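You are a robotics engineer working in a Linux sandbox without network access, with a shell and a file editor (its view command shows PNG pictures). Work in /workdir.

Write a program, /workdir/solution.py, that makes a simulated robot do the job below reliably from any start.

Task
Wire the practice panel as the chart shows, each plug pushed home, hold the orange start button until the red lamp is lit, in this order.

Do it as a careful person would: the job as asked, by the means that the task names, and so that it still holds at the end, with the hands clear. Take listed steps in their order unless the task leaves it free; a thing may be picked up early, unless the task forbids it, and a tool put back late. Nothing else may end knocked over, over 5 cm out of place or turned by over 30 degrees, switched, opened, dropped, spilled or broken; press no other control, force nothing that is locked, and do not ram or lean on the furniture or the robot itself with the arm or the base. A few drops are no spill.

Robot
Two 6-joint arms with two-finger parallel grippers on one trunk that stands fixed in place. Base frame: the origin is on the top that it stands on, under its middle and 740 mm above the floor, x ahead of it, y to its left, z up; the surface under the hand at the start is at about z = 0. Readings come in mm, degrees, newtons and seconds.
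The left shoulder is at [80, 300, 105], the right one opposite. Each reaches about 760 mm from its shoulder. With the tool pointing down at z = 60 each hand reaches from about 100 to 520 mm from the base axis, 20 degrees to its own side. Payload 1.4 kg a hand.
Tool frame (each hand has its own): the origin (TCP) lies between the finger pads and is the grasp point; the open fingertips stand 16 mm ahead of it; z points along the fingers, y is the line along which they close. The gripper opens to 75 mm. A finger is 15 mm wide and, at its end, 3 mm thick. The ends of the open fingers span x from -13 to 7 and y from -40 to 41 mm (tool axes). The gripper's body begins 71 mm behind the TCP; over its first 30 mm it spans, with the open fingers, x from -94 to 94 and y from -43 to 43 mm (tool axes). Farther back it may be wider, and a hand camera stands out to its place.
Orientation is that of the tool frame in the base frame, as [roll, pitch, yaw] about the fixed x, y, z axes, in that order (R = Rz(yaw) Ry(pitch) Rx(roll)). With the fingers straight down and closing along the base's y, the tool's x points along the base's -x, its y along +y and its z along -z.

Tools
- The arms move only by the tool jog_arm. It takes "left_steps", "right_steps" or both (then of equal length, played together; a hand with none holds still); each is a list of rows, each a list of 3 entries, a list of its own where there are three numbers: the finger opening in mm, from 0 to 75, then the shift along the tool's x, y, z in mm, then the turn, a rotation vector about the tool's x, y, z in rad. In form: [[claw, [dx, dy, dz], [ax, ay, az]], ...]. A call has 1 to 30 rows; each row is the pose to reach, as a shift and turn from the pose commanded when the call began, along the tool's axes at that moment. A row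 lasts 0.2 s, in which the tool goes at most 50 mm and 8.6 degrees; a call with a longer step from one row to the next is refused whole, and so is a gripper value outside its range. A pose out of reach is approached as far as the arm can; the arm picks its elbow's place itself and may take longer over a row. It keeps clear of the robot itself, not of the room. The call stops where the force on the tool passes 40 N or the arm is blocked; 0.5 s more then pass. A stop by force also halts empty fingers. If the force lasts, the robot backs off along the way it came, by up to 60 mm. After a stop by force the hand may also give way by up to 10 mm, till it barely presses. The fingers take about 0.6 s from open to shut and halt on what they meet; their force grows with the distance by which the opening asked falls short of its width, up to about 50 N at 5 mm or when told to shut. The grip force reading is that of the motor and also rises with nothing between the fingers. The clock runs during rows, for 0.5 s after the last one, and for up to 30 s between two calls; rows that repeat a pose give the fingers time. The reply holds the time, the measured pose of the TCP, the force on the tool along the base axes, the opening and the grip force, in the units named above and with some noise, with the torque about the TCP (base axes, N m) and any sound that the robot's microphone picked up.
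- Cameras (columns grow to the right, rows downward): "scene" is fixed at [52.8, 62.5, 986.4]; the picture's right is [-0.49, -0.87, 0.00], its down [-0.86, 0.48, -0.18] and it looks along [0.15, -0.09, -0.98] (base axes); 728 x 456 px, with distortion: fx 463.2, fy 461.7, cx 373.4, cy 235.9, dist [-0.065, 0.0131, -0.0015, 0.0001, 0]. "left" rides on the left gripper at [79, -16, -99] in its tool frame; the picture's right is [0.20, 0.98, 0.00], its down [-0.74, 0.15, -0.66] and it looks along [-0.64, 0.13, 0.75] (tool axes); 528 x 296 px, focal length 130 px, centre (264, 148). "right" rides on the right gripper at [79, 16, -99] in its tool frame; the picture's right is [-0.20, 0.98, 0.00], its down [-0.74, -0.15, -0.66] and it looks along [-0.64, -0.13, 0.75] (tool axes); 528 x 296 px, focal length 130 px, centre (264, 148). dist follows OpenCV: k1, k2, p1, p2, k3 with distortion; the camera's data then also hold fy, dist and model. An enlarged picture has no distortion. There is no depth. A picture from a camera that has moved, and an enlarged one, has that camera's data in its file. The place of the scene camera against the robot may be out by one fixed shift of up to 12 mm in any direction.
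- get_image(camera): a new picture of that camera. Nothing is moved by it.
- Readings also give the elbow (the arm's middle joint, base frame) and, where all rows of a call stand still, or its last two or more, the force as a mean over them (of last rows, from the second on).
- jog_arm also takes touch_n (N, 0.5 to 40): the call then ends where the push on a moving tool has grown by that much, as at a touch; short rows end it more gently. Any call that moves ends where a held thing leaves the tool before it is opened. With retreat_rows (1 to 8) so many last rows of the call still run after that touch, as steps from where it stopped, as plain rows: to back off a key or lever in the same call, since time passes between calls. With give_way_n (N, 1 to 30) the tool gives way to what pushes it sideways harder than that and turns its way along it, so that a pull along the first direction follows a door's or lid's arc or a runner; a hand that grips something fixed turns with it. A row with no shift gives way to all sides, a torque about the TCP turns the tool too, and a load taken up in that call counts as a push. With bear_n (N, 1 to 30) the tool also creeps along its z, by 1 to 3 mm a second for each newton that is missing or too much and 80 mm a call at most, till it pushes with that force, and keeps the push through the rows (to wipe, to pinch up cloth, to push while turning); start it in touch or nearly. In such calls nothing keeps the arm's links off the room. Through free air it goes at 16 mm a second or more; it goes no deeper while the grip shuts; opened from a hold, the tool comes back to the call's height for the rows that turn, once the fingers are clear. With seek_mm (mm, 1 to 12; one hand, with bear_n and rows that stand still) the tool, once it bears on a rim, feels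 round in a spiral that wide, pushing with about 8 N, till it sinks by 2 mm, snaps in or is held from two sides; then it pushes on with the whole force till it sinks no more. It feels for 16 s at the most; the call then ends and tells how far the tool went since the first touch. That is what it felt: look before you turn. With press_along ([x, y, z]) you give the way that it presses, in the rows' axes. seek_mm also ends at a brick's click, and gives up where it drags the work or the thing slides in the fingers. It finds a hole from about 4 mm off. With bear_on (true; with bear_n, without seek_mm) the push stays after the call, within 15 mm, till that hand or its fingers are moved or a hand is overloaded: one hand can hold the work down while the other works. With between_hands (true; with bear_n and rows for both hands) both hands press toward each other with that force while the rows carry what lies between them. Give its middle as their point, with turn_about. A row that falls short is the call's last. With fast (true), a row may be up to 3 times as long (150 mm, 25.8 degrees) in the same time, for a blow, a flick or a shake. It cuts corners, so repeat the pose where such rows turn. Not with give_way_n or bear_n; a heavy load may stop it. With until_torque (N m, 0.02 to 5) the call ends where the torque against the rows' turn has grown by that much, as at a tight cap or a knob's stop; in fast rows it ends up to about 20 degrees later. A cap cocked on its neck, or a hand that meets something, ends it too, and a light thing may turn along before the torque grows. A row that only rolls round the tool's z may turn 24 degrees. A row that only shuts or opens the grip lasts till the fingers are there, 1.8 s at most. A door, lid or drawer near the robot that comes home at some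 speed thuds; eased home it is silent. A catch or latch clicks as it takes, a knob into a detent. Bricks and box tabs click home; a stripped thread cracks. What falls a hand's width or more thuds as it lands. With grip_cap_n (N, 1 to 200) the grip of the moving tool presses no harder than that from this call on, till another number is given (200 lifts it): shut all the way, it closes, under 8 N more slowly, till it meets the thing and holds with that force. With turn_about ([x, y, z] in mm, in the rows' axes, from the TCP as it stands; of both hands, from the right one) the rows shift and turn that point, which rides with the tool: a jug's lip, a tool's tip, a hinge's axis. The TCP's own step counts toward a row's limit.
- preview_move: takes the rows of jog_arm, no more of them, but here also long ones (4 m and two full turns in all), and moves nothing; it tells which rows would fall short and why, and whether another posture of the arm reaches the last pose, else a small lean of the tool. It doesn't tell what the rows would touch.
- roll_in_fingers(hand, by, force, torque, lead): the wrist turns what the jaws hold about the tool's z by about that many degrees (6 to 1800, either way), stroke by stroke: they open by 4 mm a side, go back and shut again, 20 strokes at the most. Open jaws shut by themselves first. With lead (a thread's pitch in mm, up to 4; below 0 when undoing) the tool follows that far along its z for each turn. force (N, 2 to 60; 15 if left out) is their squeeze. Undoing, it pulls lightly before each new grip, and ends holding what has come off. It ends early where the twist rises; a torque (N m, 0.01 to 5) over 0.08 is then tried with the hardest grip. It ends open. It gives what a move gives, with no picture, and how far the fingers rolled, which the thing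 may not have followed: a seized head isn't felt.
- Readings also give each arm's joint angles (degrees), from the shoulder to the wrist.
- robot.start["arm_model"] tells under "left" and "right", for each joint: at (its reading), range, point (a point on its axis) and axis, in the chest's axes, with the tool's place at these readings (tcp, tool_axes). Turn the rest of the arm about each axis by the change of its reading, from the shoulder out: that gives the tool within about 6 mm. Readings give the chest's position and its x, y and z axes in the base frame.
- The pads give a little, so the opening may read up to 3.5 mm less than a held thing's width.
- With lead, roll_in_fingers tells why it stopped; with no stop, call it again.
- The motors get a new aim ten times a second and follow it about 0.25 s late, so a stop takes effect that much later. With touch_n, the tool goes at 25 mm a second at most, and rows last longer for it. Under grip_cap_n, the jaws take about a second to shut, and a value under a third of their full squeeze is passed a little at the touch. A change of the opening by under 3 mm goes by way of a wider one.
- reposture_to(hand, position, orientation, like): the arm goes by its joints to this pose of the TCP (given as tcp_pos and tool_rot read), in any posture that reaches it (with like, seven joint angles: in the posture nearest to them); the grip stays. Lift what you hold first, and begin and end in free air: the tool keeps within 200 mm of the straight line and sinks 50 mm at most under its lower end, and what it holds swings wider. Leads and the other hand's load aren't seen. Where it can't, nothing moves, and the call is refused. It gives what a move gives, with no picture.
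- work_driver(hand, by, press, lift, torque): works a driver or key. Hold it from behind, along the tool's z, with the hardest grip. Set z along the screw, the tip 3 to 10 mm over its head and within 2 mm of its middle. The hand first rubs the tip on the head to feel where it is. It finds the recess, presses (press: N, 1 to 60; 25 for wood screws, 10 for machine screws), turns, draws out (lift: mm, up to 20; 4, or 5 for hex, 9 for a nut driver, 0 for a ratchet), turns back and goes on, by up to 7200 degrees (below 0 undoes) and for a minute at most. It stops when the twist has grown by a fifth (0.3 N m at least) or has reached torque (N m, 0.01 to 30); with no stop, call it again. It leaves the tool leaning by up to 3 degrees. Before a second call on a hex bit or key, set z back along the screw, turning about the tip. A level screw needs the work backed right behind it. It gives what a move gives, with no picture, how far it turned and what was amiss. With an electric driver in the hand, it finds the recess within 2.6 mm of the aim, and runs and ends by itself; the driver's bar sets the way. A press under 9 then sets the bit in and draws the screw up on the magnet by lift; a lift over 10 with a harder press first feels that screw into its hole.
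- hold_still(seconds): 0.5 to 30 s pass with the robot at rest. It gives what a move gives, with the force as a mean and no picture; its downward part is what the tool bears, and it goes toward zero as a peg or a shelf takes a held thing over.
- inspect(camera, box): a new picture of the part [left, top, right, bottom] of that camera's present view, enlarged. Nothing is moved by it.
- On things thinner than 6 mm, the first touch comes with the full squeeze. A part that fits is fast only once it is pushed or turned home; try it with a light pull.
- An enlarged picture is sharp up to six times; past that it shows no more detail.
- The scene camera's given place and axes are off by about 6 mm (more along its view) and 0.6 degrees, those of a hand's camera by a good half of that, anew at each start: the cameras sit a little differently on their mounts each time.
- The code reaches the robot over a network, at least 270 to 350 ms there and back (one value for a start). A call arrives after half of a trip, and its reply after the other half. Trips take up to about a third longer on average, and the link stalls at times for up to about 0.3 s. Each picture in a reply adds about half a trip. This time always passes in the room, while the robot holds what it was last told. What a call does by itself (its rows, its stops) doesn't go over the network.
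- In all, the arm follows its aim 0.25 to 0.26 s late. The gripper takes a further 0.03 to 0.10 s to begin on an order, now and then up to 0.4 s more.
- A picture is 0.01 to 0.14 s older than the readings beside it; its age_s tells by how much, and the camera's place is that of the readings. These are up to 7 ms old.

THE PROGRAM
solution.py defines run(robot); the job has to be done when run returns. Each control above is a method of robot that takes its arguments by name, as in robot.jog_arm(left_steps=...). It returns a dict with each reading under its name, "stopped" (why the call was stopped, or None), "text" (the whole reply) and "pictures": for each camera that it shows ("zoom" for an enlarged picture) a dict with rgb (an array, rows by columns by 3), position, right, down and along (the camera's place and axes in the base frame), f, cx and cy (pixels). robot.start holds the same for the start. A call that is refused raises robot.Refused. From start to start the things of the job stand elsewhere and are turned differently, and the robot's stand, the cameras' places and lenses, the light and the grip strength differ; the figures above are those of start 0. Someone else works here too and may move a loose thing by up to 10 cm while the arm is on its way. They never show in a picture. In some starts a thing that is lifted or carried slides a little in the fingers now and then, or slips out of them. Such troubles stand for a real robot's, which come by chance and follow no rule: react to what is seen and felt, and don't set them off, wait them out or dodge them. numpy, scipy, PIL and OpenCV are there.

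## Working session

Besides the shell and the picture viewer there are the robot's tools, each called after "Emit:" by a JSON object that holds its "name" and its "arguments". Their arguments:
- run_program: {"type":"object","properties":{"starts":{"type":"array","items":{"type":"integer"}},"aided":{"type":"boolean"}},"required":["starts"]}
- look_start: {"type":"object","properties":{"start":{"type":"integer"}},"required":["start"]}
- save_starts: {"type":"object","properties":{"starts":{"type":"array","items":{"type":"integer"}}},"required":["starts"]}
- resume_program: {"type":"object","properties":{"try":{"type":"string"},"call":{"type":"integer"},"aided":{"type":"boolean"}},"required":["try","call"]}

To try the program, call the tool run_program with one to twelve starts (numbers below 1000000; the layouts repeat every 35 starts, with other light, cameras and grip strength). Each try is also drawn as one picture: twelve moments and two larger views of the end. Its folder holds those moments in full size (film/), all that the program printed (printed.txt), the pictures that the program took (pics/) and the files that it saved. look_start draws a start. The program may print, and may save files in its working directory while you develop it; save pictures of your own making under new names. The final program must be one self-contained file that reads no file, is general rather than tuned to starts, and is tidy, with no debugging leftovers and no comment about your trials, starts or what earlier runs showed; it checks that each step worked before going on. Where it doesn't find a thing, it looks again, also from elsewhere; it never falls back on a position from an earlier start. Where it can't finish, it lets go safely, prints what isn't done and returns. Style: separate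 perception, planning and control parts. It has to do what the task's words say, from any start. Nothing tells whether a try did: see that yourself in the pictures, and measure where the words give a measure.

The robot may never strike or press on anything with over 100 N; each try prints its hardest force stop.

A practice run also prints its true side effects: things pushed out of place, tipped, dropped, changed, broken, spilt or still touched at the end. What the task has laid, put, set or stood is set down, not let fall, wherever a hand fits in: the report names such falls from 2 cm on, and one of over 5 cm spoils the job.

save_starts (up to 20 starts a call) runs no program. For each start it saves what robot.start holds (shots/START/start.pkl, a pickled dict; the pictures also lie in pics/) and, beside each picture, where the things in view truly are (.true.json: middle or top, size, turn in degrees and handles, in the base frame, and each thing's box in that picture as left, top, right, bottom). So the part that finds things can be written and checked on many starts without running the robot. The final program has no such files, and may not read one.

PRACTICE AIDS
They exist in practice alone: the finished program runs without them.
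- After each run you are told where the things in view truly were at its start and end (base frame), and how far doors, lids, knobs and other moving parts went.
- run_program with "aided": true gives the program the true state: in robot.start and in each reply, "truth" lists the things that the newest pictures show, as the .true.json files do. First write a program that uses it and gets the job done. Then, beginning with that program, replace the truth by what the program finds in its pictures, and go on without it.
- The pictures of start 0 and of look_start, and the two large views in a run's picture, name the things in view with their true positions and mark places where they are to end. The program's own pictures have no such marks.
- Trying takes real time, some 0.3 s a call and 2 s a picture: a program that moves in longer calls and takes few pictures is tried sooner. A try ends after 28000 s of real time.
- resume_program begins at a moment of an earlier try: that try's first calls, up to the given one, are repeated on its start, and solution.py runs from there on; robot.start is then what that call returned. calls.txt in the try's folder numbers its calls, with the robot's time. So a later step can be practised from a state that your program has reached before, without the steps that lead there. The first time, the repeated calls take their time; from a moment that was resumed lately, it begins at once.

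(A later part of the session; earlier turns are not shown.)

```bash
cd /workdir && ls && wc -l parts/*.py && cat build.py
```

```text
build.py
dev
parts
parts_v1
parts_v2
parts_v3
parts_v4
pics
runs
shots
solution.py
src
start0
   150 parts/a_geometry.py
   198 parts/b_models.py
   173 parts/c_pictures.py
   170 parts/d_panel.py
   279 parts/e_plugs.py
   363 parts/f_planning.py
   173 parts/g_control.py
   440 parts/h_skills.py
   343 parts/i_job.py
  2289 total
import glob,sys
def text(upto='z'):
    return '\n\n'.join(open(f).read().rstrip('\n')+'\n' for f in sorted(glob.glob('/workdir/parts/*.py')) if f.split('/')[-1][0]<=upto)
if __name__=='__main__':
    t=text(); open('/workdir/dev/lib.py','w').write(t)
    if len(sys.argv)>1:
        if sys.argv[1]=='final': open('/workdir/solution.py','w').write(t)
        else: open('/workdir/solution.py','w').write(t+'\n\n'+open('/workdir/dev/'+sys.argv[1]).read())
```

```bash
cd /workdir && cat parts/i_job.py && cat parts/h_skills.py
```

```text
# ======================================================================================================
# The job
# ======================================================================================================

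SIDES = ('left', 'right')
SCENE_DOUBT, HAND_DOUBT = (0.7, 12.0), (4.0, 20.0)
SEARCH_SPOTS = np.array([(x, side * y, 0.0) for side in (1, -1) for x, y in
                         [(0, 70), (-20, 210), (-150, 90), (140, 130), (-170, 260), (-40, 380), (130, 330), (-170, 410)]])
PATIENCE, MOST_SETBACKS = 3, 24


@dataclass
class Step:
    """A plan for one plug: a worker takes it, and plugs it in or lays it where the plugger can take it."""
    cost: float
    failures: int
    worker: Worker
    plugger: Worker
    plug: np.ndarray
    grasp: Choice
    socket: str


class Job:
    def __init__(self, robot):
        self.rig, self.workers, self.wiring, self.lamp_lit = Rig(robot), [], None, False
        self.room = self.scene = None
        self.doubtful, self.stuck, self.looked_over = set(), set(), False
        self.last_seen, self.failed_steps, self.setbacks, self.moved = {}, [], [], []

    # --- Getting to know the place ---

    def find_robot_pose(self):
        """The robot's pose in the panel's frame. If no camera finds the panel, the arms are drawn up."""
        for _ in range(4):
            for camera, doubt in zip(('scene', *SIDES), (SCENE_DOUBT, HAND_DOUBT, HAND_DOUBT)):
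                picture = self.rig.picture(camera)
                place = find_panel(View(picture, camera_pose(picture), doubt))
                if place is not None:
                    return inv(place)
            for arm in (Arm(self.rig, name, IDENTITY) for name in SIDES):
                arm.move([arm.q + [0, -12, 0, 0, 0, 0]], 0.5)
        raise Setback('the panel was not found')

    def look_down(self, points):
        """An enlarged view from the scene camera."""
        return View(self.rig.picture('scene', self.scene, points), self.scene.pose, SCENE_DOUBT)

    def note_chart(self, view):
        place, wiring = read_chart(view)
        self.room.chart = place if self.room.chart is None else self.room.chart
        self.wiring = self.wiring or wiring

    def study_chart(self):
        """Read the chart with the scene camera, or else with the hands' cameras from several places."""
        for attempt in range(3):
            if self.room.chart is None:
                sheet = cube(np.mean(CHART_ZONE, 0), np.ptp(CHART_ZONE, axis=0) / 2)
            else:
                sheet = apply(self.room.chart, [on_chart(x, y) for x in (-100, 100) for y in (-170, 170)])
            self.note_chart(self.look_down(sheet))
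            for worker in self.workers:
                choices = worker.planner.outlooks(sheet.mean(0), [230.0, 290.0], 40, (55, 70, 85)) if self.wiring is None else []
                for choice in worker.planner.unlike(choices, 3)[attempt:attempt + 1]:
                    with suppress(Setback):
                        worker.travel(choice.tool, WIDE_OPEN)
                        self.note_chart(worker.arm.look(sheet))
                    worker.rest()
            if self.wiring:
                return
        raise Setback('the chart could not be read')

    def survey(self):
        robot_pose, picture = self.find_robot_pose(), self.rig.start['pictures']['scene']
        self.room, self.scene = Room(robot_pose[:3, 3]), View(picture, robot_pose @ camera_pose(picture), SCENE_DOUBT)
        locate_on_panel(self.scene)
        self.note_chart(self.scene)
        left, right = (Arm(self.rig, name, robot_pose) for name in SIDES)
        self.workers = [Worker(self.room, left, right), Worker(self.room, right, left)]
        for worker, partner in zip(self.workers, self.workers[::-1]):
            worker.partner = partner
            worker.rest()
        for worker in self.workers:
            worker.calibrate()
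            worker.rest()
        if self.wiring is None:
            self.study_chart()

    # --- Finding the loose plugs ---

    def loose_plugs(self, views, colour):
        plugs = []
        sightings = sum((find_lying_plugs(view, colour, unlikely_pixels(view, self.room)) for view in views), [])
        for sighting in sorted(sightings, key=lambda s: -s.worth):
            if all(length(sighting.middle - other.middle) > 10 for other in plugs):
                plugs.append(sighting)
        return [sighting.pose for sighting in plugs]

    def search_from_above(self):
        views = [self.look_down(cube(np.array([-20, y, 0]), [230, 250, 0])) for y in (200, -200)]
        found = {colour: self.loose_plugs(views, colour) for colour in self.open_leads()}
        self.last_seen.update({colour: plugs for colour, plugs in found.items() if plugs})
        return found

    def search_spot(self, spot, colour):
        """Look at a spot with a hand's camera. On and beside the panel, where a plug may hang or lean, from several sides."""
        options = [(worker, worker.planner.outlooks(spot, [130.0, 180.0], 35)) for worker in self.workers]
        worker, choices = min(options, key=lambda option: least_cost(option[1]))
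        near_panel, choices, views = self.room.solid_distance(spot) < 100, worker.planner.unlike(choices, 3), []
        worker.partner.rest()
        for choice in choices if near_panel else choices[self.setbacks.count(colour) % max(len(choices), 1):][:1]:
            with suppress(Setback):
                worker.travel(choice.tool, WIDE_OPEN)
                views.append(worker.sight(cube(spot + 30 * UP, [110, 110, 30])))
        pairs = sorted(combinations(views, 2), key=lambda pair: abs(angle_between(pair[0].eye - spot, pair[1].eye - spot) - 55))
        plugs = self.loose_plugs(views, colour)
        for pair in pairs[:2]:
            plugs = plugs or [sighting.pose for sighting in find_plugs_in_space(pair, colour, self.room, spot)]
        return plugs

    def search_by_hand(self, colour):
        """Look over the table with the hands' cameras, beginning near where the lead was last."""
        known = [plug[:3, 3] for plug in self.last_seen.get(colour, [])] + [top_of(socket) for socket in self.wiring[colour]]
        try:
            for spot in sorted(SEARCH_SPOTS, key=lambda spot: length(spot - known).min() + length(spot - known[0]) / 2):
                plugs = self.search_spot(spot, colour)
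                if plugs:
                    self.last_seen[colour] = plugs
                    return plugs
            return []
        finally:
            self.clear_hands()

    # --- Wiring ---

    def open_sockets(self, colour):
        return [socket for socket in self.wiring[colour] if socket not in self.room.seated]

    def open_leads(self):
        """The leads that are still to be wired, from right to left: a finished lead's loop hangs over the sockets near it."""
        return sorted(filter(self.open_sockets, self.wiring), key=lambda c: np.mean([SOCKETS[s][1] for s in self.open_sockets(c)]))

    def anchor(self, colour):
        return next((top_of(socket) + BOOT_END * UP for socket in self.wiring[colour] if socket in self.room.seated), None)

    def far_end(self, colour, plug, plugs):
        ends = [self.anchor(colour)] + [apply(other, [0, 0, -BOOT_END]) for other in plugs if other is not plug]
        return next((end for end in ends if end is not None), plug[:3, 3])

    def choose_step(self, colour, plugs, others):
        """The cheapest way to get one of the plugs into a socket.

        The lead draws its other plug toward the panel, so the nearer plug and the nearer socket come first."""
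        steps = []
        reaches = {(plugger, socket): plugger.planner.insertions(held_plug(BEST_GRIP_ANGLE), socket, self.anchor(colour))[:1]
                   for plugger in self.workers for socket in self.open_sockets(colour)}
        for worker, plug in product(self.workers, plugs):
            failed = [who for who, where in self.failed_steps if length(where - plug[:3, 3]) < 12]
            grasps = worker.planner.grasps(plug, [other for other in others if length(other[:3, 3] - plug[:3, 3]) > 12])
            for (plugger, socket), insertions in reaches.items():
                if grasps and insertions:
                    far = length(np.mean(plugs, 0)[:3, 3] - top_of(socket)) / 10 + min(self.room.solid_distance(plug[:3, 3]), 120) / 3
                    cost = grasps[0].cost + insertions[0].cost + far + 8 * failed.count(worker) + 12 * (plugger is not worker)
                    steps.append(Step(cost, len(failed), worker, plugger, plug, grasps[0], socket))
        return min(steps, key=lambda step: step.cost, default=None)

    def hand_over(self, worker, taker, near, others=()):
        """Lay the held plug on the table where the taker can take it well."""
        worker.check_grip()
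        berths = worker.planner.berths(worker.held, near, others, worker.far_end, worker.anchor)
        if not berths:
            raise Setback(f'there is no place to lay the {worker.colour} plug down')
        worker.lay_down(taker.planner.handiest(berths, worker.held))

    def clear_hands(self, others=()):
        """Leave the hands empty and out of the way, whatever they were doing."""
        for worker in sorted(self.workers, key=lambda worker: not worker.watching):
            if worker.held is not None:
                with suppress(Setback):
                    self.hand_over(worker, worker, worker.arm.tool[:3, 3], others)
            if worker.arm.opening < RELEASE_OPENING:
                worker.let_go()
            with suppress(Setback):
                worker.rest()

    def find_step(self, colour):
        """Find the lead's loose plugs and plan for one. Gives the step and the poses of all other loose plugs."""
        found = self.search_from_above()
        step = self.choose_step(colour, found[colour], sum(found.values(), []))
        if step is None or step.failures >= 2:
            found[colour] = self.search_by_hand(colour)
            step = self.choose_step(colour, found[colour], sum(found.values(), []))
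        if step is None or step.failures >= 2 and self.anchor(colour) is not None:
            self.stuck.add(colour)
            self.doubtful.update([] if found[colour] else self.open_sockets(colour))
            raise Setback(f'no loose {colour} plug was found where a hand can take it')
        worker = step.worker
        worker.colour, worker.anchor, worker.far_end = colour, self.anchor(colour), self.far_end(colour, step.plug, found[colour])
        return step, [other for other in sum(found.values(), []) if length(other[:3, 3] - step.plug[:3, 3]) > 12]

    def carry_out(self, step, others):
        """Take a plug and plug it in. One that is held barely or the wrong way round is first brought to a better place."""
        worker, may_move = step.worker, self.moved.count(step.worker.colour) < 3
        grasp = worker.take(step.plug, step.grasp, others)
        if may_move and is_shallow(grasp) and grasp.tool[2, 3] < PANEL_TOP and worker.drag(step.plugger):
            self.moved.append(worker.colour)
            return
        worker.pick_up(grasp)
        if step.plugger is not worker or may_move and not -30 < grip_angle(worker.held) < 120:
            self.moved.append(worker.colour)
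            self.hand_over(worker, step.plugger, top_of(step.socket), others)
        elif not worker.insert(step.socket):
            self.doubtful.add(step.socket)

    def wire_one(self, colour):
        """Get one more plug of a lead into its socket, or at least to a better place."""
        step, others = self.find_step(colour)
        self.lamp_lit = self.looked_over = False
        self.stuck.discard(colour)
        try:
            self.carry_out(step, others)
        except Setback:
            self.failed_steps.append((step.worker, step.plug[:3, 3]))
            if step.worker.held is None and length(step.worker.arm.tool[:2, 3] - top_of(step.socket)[:2]) < 25:
                self.doubtful.add(step.socket)
            raise
        finally:
            self.clear_hands(others)

    def worker_at(self, socket, errand=lambda planner: 0):
        """The worker that reaches a socket best and can best do some errand. The socket then counts as in doubt."""
        def cost(worker):
            return least_cost(worker.planner.insertions(held_plug(BEST_GRIP_ANGLE), socket)) + errand(worker.planner)
        self.room.seated.pop(socket, None)
        self.doubtful.add(socket)
        worker = min(self.workers, key=cost)
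        worker.colour = next(colour for colour, pair in self.wiring.items() if socket in pair)
        worker.anchor = worker.far_end = self.anchor(worker.colour)
        return worker

    def free_plug(self, colour):
        """Get a plug that no hand can take into the open: unplug the lead, pull on it, and plug it in again."""
        socket = next(socket for socket in self.wiring[colour] if socket in self.room.seated)
        plug = self.last_seen.get(colour, [seated_plug(socket)])[0]
        worker = self.worker_at(socket, lambda planner: least_cost(planner.tows(held_plug(BEST_GRIP_ANGLE), plug)))
        self.stuck.remove(colour)
        self.failed_steps, self.setbacks = [], [name for name in self.setbacks if name != colour]
        try:
            worker.unplug(socket)
            worker.tow(plug)
            if worker.insert(socket):
                self.doubtful.remove(socket)
        finally:
            self.clear_hands()

    def check_socket(self, socket):
        """See whether the right plug is home in a socket, and plug it in anew if it stands out."""
        worker = self.worker_at(socket)
        try:
            rise = worker.examine(socket)
            if is_home(rise):
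                self.room.seated[socket] = worker.colour
            elif rise is not None:
                self.lamp_lit = self.looked_over = False
                self.room.blocked.append(socket)
                worker.unplug(socket, rise)
                if not worker.insert(socket):
                    raise Setback(f'the {worker.colour} plug is not home in socket {socket}')
            self.doubtful.remove(socket)
        finally:
            self.clear_hands()

    def look_over(self):
        """See that no lead has drawn a plug out of its socket meanwhile."""
        unseen = set(self.room.seated)
        for worker in self.workers:
            unseen = worker.look_over(unseen)
            worker.rest()
        self.doubtful.update(unseen)
        self.looked_over = True

    # --- Starting the circuit ---

    def start_circuit(self):
        presses = [(worker, press) for worker in self.workers for press in
                   worker.planner.unlike(worker.planner.presses(top_of('START'), top_of('RUN')), 2)]
        if not presses:
            raise Setback('no hand reaches the start button')
        worker, press = sorted(presses, key=lambda option: option[1].cost)[self.setbacks.count('button') % len(presses)]
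        self.looked_over = False
        try:
< truncated lines 292-464 >
... suppress(Setback):
                self.travel(choice.tool, WIDE_OPEN)
                rises += [rise for rise in [self.sight_rise(socket)] if rise is not None]
            if len(rises) > 1 or rises and rises[0] < HOME_TOLERANCE / 2:
                break
        return np.mean(rises) if rises else None

    def look_over(self, sockets):
        """Which of some sockets are not seen to have their plugs home, from a few places well clear of the leads."""
        unseen = set(sockets)
        choices = self.planner.outlooks(PANEL_TOP * UP + [-20, 0, 0], [190.0, 240.0], 70, (25, 40, 55))
        for choice in self.planner.unlike(choices, 2):
            with suppress(Setback):
                if unseen:
                    self.travel(choice.tool, WIDE_OPEN)
                    self.sight(cube(PANEL_TOP * UP, [115, 180, 0]))
                for socket in sorted(unseen):
                    self.colour = self.room.seated[socket]
                    unseen -= {socket} if is_home(self.sight_rise(socket)) else set()
        return unseen

    def check_grip(self):
        if not HELD_GAPS[0] < self.arm.gap < HELD_GAPS[1]:
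            self.held = None
            raise Setback(f'the {self.colour} plug is not in the fingers')

    def sight_held(self, own=None, side=None):
        """See how the plug lies in the fingers, in a view of the hand's own camera and maybe one from the side."""
        self.check_grip()
        own = own or self.arm.look_at_hand(cube(PINCH + [12, 0, 10], [36, 12, 30]))
        own.pose = self.arm.model.seat
        if side:
            side.pose = inv(self.arm.tool) @ side.pose
        for views in [[own, side], [side], [own]] if side else [[own]]:
            sighting = find_held_plug(views, self.colour, self.held)
            if sighting:
                self.held = sighting.pose
                return sighting

    def sight_socket(self, socket):
        """Where the held pin's tip is from the top of a socket, by pictures that show both."""
        close, wide = (np.r_[disc(top_of(socket), radius), apply(self.arm.tool, cube(PINCH, 10))] for radius in (52, 130))
        own = self.sight(close)
        if not own.located and not self.sight(wide).located:
            raise Setback(f'the {self.arm.name} camera does not make out the panel around socket {socket}')
        self.sight_held(own, self.partner.sight(close) if self.partner.watching else None)
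        return apply(self.arm.tool @ self.held, PIN_TIP) - top_of(socket)

    # --- Picking up and laying down ---

    def can_take(self, grasp):
        over, down = self.arm.model.solve(np.array([shifted(grasp.tool, rise * grasp.way) for rise in (30, -4)]))[0]
        route = self.planner.route(over, PICK_OPENING)
        return route is not None and self.arm.can_follow([*route, down])

    def choose_grasp(self, plug, others):
        """A good grasp near the hand's present pose that the robot agrees to."""
        for _ in range(6):
            choices = self.planner.grasps(plug, others)[:40]
            if not choices:
                break
            grasp = min(choices, key=lambda c: c.cost + length(change_between(self.arm.tool, c.tool)[:3]) / 30)
            if self.can_take(grasp):
                return grasp
            self.planner.shun(grasp.tool)
        raise Setback(f'the {self.arm.name} hand cannot take the {self.colour} plug where it lies')

    def approach(self, plug, grasp, others):
        """Come close over a loose plug, following it by sight unless the panel hides it. Gives its pose and the grasp."""
        for _ in range(4):
            self.travel(shifted(grasp.tool, 70 * grasp.way), PICK_OPENING)
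            seen = self.sight_lying(plug, 130)
            if not seen and not self.room.hides(self.arm.camera[:3, 3], apply(plug, PLUG_ENDS[0])):
                raise Setback(f'no {self.colour} plug lies under the {self.arm.name} hand')
            before, (plug, others) = grasp, seen or (plug, others)
            grasp = self.choose_grasp(plug, others)
            if length(change_between(before.tool, grasp.tool)) < 45:
                self.arm.opening = grasp.opening
                self.arm.settle(shifted(grasp.tool, 24 * grasp.way), PINCH, 3)
                before, (plug, others) = grasp, self.sight_lying(plug, 55) or (plug, others)
                grasp = self.choose_grasp(plug, others)
                if length(change_between(before.tool, grasp.tool)) < 20:
                    return plug, grasp
        raise Setback(f'the {self.colour} plug does not lie still')

    def grip(self, held):
        self.arm.set_fingers(0, grip_cap_n=200)
        self.held = held
        self.check_grip()

    def let_go(self):
        self.arm.set_fingers(RELEASE_OPENING)
        self.held = None
        self.lift(60)

    def take(self, plug, grasp, others):
        """Set the fingertips on the ground to both sides of a loose plug and grip it. Gives the grasp that was used."""
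        arm = self.arm
        plug, grasp = self.approach(plug, grasp, others)
        arm.opening = grasp.opening
        try:
            arm.settle(shifted(grasp.tool, 13 * grasp.way), PINCH, 1.5)
            arm.glide(shifted(grasp.tool, -2 * grasp.way), 0.15, pressing=True)
            arm.bear(shifted(grasp.tool, -2 * UP), SHUT_TIPS, 2.5)
            self.grip(held_plug(grip_angle(inv(arm.tool) @ plug)))
        except Setback:
            self.planner.shun(grasp.tool)
            raise
        return grasp

    def pick_up(self, grasp):
        self.arm.glide(shifted(self.arm.tool, 40 * grasp.way))
        self.sight_held()

    def drag(self, taker):
        """Slide the gripped plug along the table to where the taker can take it better. Tells whether there was room."""
        drags = self.planner.drags(self.held, self.anchor)
        if drags:
            end = taker.planner.handiest(drags, self.held).tool
            for tool in (shifted(self.arm.tool, 5 * UP), end, shifted(end, -5 * UP)):
                self.arm.glide(tool, 0.2)
            self.let_go()
        return bool(drags)

    def lay_down(self, berth):
        self.travel(shifted(berth.tool, 50 * UP))
        self.arm.glide(shifted(berth.tool, -2 * UP), 0.2, pressing=True)
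        self.let_go()

    # --- Turning the plug in the fingers ---

    def pivot(self, toward):
        """Turn the plug in a light grip by leading its pin against the panel's wall until it lies flat on it."""
        arm = self.arm
        choices = self.planner.pivots(self.held, arm.tool[:3, 3], toward, self.far_end, self.anchor)
        if not choices:
            raise Setback('there is no place to turn the plug')
        end, way = choices[0].tool, choices[0].way
        start = self.planner.pivot_start(self.held, end, way)
        self.travel(shifted(start, 45 * UP))
        self.sight(disc(apply(end, PINCH) - 50 * way - 13 * UP, 85))
        self.check_grip()
        arm.settle(start, PINCH, 2)
        arm.set_fingers(0, grip_cap_n=2)
        try:
            beyond, apart = 10.0, np.inf
            for _ in range(5):
                arm.glide(shifted(end, -beyond * way), 0.1, pressing=True)
                before, apart = apart, (apply(arm.tool, PINCH) - apply(end, PINCH)) @ way + 3.5
                if apart < 0 or before - apart < 0.6:
                    break
                beyond += min(1.5 + 1.2 * apart, 6)
            pressed = arm.tool
            arm.glide(shifted(pressed, -4 * way), pressing=True)
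        finally:
            arm.set_fingers(0, grip_cap_n=200)
        self.held = held_plug(grip_angle(inv(pressed) @ frame(-UP, way, UP)), grip_place(self.held)[0] - 1, 2.5)
        arm.glide(shifted(arm.tool, 12 * way))
        self.lift(50)
        self.sight_held()

    def is_straight(self):
        return bool(GRIP_ANGLES[0] < grip_angle(self.held) < GRIP_ANGLES[1])

    def straighten(self, toward):
        """Bring the plug nearly in line with the fingers."""
        for _ in range(4):
            if not self.is_straight():
                self.pivot(toward)
        if not self.is_straight():
            raise Setback(f'the {self.colour} plug does not turn in the fingers')

    # --- Plugging in ---

    def upright(self):
        """The tool's rotation in which the held plug points straight down."""
        return turn_onto((self.arm.tool @ self.held)[:3, 2], -UP) @ self.arm.tool[:3, :3]

    def line_up(self, socket):
        """Bring the pin's tip just over the socket's hole."""
        arm = self.arm
        for step in range(7):
            off = self.sight_socket(socket)
            lean, tip = angle_between((arm.tool @ self.held)[:3, 2], -UP), apply(self.held, PIN_TIP)
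            if not GRIP_ANGLES[0] - 5 < grip_angle(self.held) < GRIP_ANGLES[1] + 4:
                raise Setback(f'the {self.colour} plug lies askew in the fingers')
            if off[2] < -2:
                self.lift(20)
            elif length(off[:2]) < 0.7 + 0.12 * step and off[2] < 6.5 and lean < 3:
                return
            else:
                height = 6 if off[2] > 14 else 3.5
                R = self.upright() if height > 5 or lean > 1.8 else arm.tool[:3, :3]
                arm.settle(placed(R, tip, top_of(socket) + height * UP), tip, 0.1 + 0.12 * height)

    def enter(self, socket):
        """Lower the pin gently. Tells whether it went into the socket."""
        hindrance = self.arm.bear(shifted(self.arm.tool, -11 * UP), apply(self.held, PIN_TIP), 3, 0.08)
        off = self.sight_socket(socket)
        if hindrance:
            raise Setback(f'the {self.arm.name} hand {hindrance}')
        return off[2] < -3 and length(off[:2]) < 3

    def push_home(self, socket):
        """Push a plug whose pin is in the socket until it snaps in. Tells whether it went as deep as it should."""
        arm, front, since = self.arm, self.held[:3, 3], len(self.arm.rig.sounds)
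        home, snapped = placed(self.upright(), front, top_of(socket)), False
        for force in (EASY_FORCE, SNAP_FORCE):
            hindrance, snapped = arm.bear(home, front, force), arm.rig.heard('snap', since)
            if hindrance == MET or snapped:
                break
        arm.bear(home, front, 2, 0.3)
        self.check_grip()
        self.sight(disc(top_of(socket), 52))
        return apply(arm.tool, front)[2] - SOCKET_TOP < (2.1 if snapped else 1.0)

    def sweep(self, socket):
        """Push aside, with the held plug, any lead that hangs over a socket and gets under the plug's front."""
        self.line_up(socket)
        if self.arm.move(self.planner.stir(self.held, self.room.blocked.count(socket)), 0.25) == MET:
            raise Setback(f'the {self.arm.name} hand {MET}')

    def draw_out(self):
        """Pull the held plug straight out of its socket, harder until it comes."""
        start = self.arm.tool
        for force in (0, EASY_FORCE / 2, EASY_FORCE, SNAP_FORCE):
            self.arm.bear(shifted(start, 25 * UP), self.held[:3, 3], -force, 0.3)
            if self.arm.tool[2, 3] > start[2, 3] + PIN_LENGTH:
                break
        self.arm.glide(shifted(start, 30 * UP))

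    def plug_in(self, socket):
        """Lead the pin into the socket and push it home. Tells whether that worked; if not, the plug is held above."""
        with suppress(Setback):
            for _ in range(2):
                if socket in self.room.blocked:
                    self.sweep(socket)
                self.line_up(socket)
                if self.enter(socket) and self.push_home(socket):
                    return True
                self.room.blocked.append(socket)
                self.draw_out()
        self.check_grip()
        self.lift(35)
        return False

    def leave_seated(self, socket):
        """Let go of a plug in a socket. Tells whether it is then seen to be home."""
        self.room.seated[socket] = self.colour
        self.planner.shunned.clear()
        self.let_go()
        return is_home(self.sight_rise(socket))

    def insert(self, socket):
        """Put the held plug into a socket, from one side after another. Tells whether it was seen to stay home."""
        tried = []
        for _ in range(3):
            self.partner.rest()
            self.straighten(top_of(socket))
            choices = self.planner.insertions(self.held, socket, self.anchor)
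            if not choices:
                raise Setback(f'the {self.arm.name} hand cannot reach socket {socket}')
            tool = min(choices, key=lambda c: c.cost + 5 * sum(length(change_between(c.tool, t)[:3]) < 35 for t in tried)).tool
            with suppress(Setback):
                self.travel(shifted(tool, (PIN_LENGTH + 30) * UP))
                self.check_grip()
                self.partner.watch(socket)
                if self.plug_in(socket):
                    return self.leave_seated(socket)
            self.check_grip()
            tried += [tool] * self.is_straight()
        raise Blockage(f'the {self.colour} plug does not go into socket {socket}')

    def unplug(self, socket, rise=0.0):
        """Take hold of a plug that stands in a socket, and draw it out."""
        held = held_plug(BEST_GRIP_ANGLE, sunk=3.0)
        choices = self.planner.insertions(held, socket)
        if not choices:
            raise Setback(f'the {self.arm.name} hand cannot reach socket {socket}')
        self.travel(shifted(choices[0].tool, 60 * UP), PICK_OPENING)
        try:
            for height in (35, rise):
                self.sight(disc(top_of(socket), 70))
                self.arm.settle(shifted(choices[0].tool, height * UP), PINCH, 1.2)
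        except Setback:
            self.planner.shun(choices[0].tool)
            self.let_go()
            raise
        self.grip(held)
        self.draw_out()
        self.sight_held()

    def tow(self, plug):
        """Pull a plug out into the open by its lead, whose other plug the hand holds."""
        for choice in self.planner.unlike(self.planner.tows(self.held, plug)[:12], 3):
            with suppress(Setback):
                self.travel(choice.tool)
                break
        self.sight_held()

    # --- Pressing the button ---

    def hold_start(self, press):
        """Hold START down until the RUN lamp is seen to light. Tells whether it did."""
        arm, around = self.arm, disc((top_of('START') + top_of('RUN')) / 2, 85)
        self.travel(shifted(press.tool, 70 * UP), 0)
        for height in (20, 4):
            self.sight(around)
            arm.settle(shifted(press.tool, height * UP), SHUT_TIPS, 1.5)
        try:
            if not self.sight(around).located:
                raise Setback(f'the {arm.name} camera does not make out the button')
            for force in (5, 5, 9, 9, 14, 14):
                arm.bear(shifted(press.tool, -BUTTON_TRAVEL * UP), SHUT_TIPS, force)
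                arm.rig.call('hold_still', seconds=2)
                if lamp_is_lit(self.sight(around)):
                    return True
            return False
        finally:
            self.lift(70)
```

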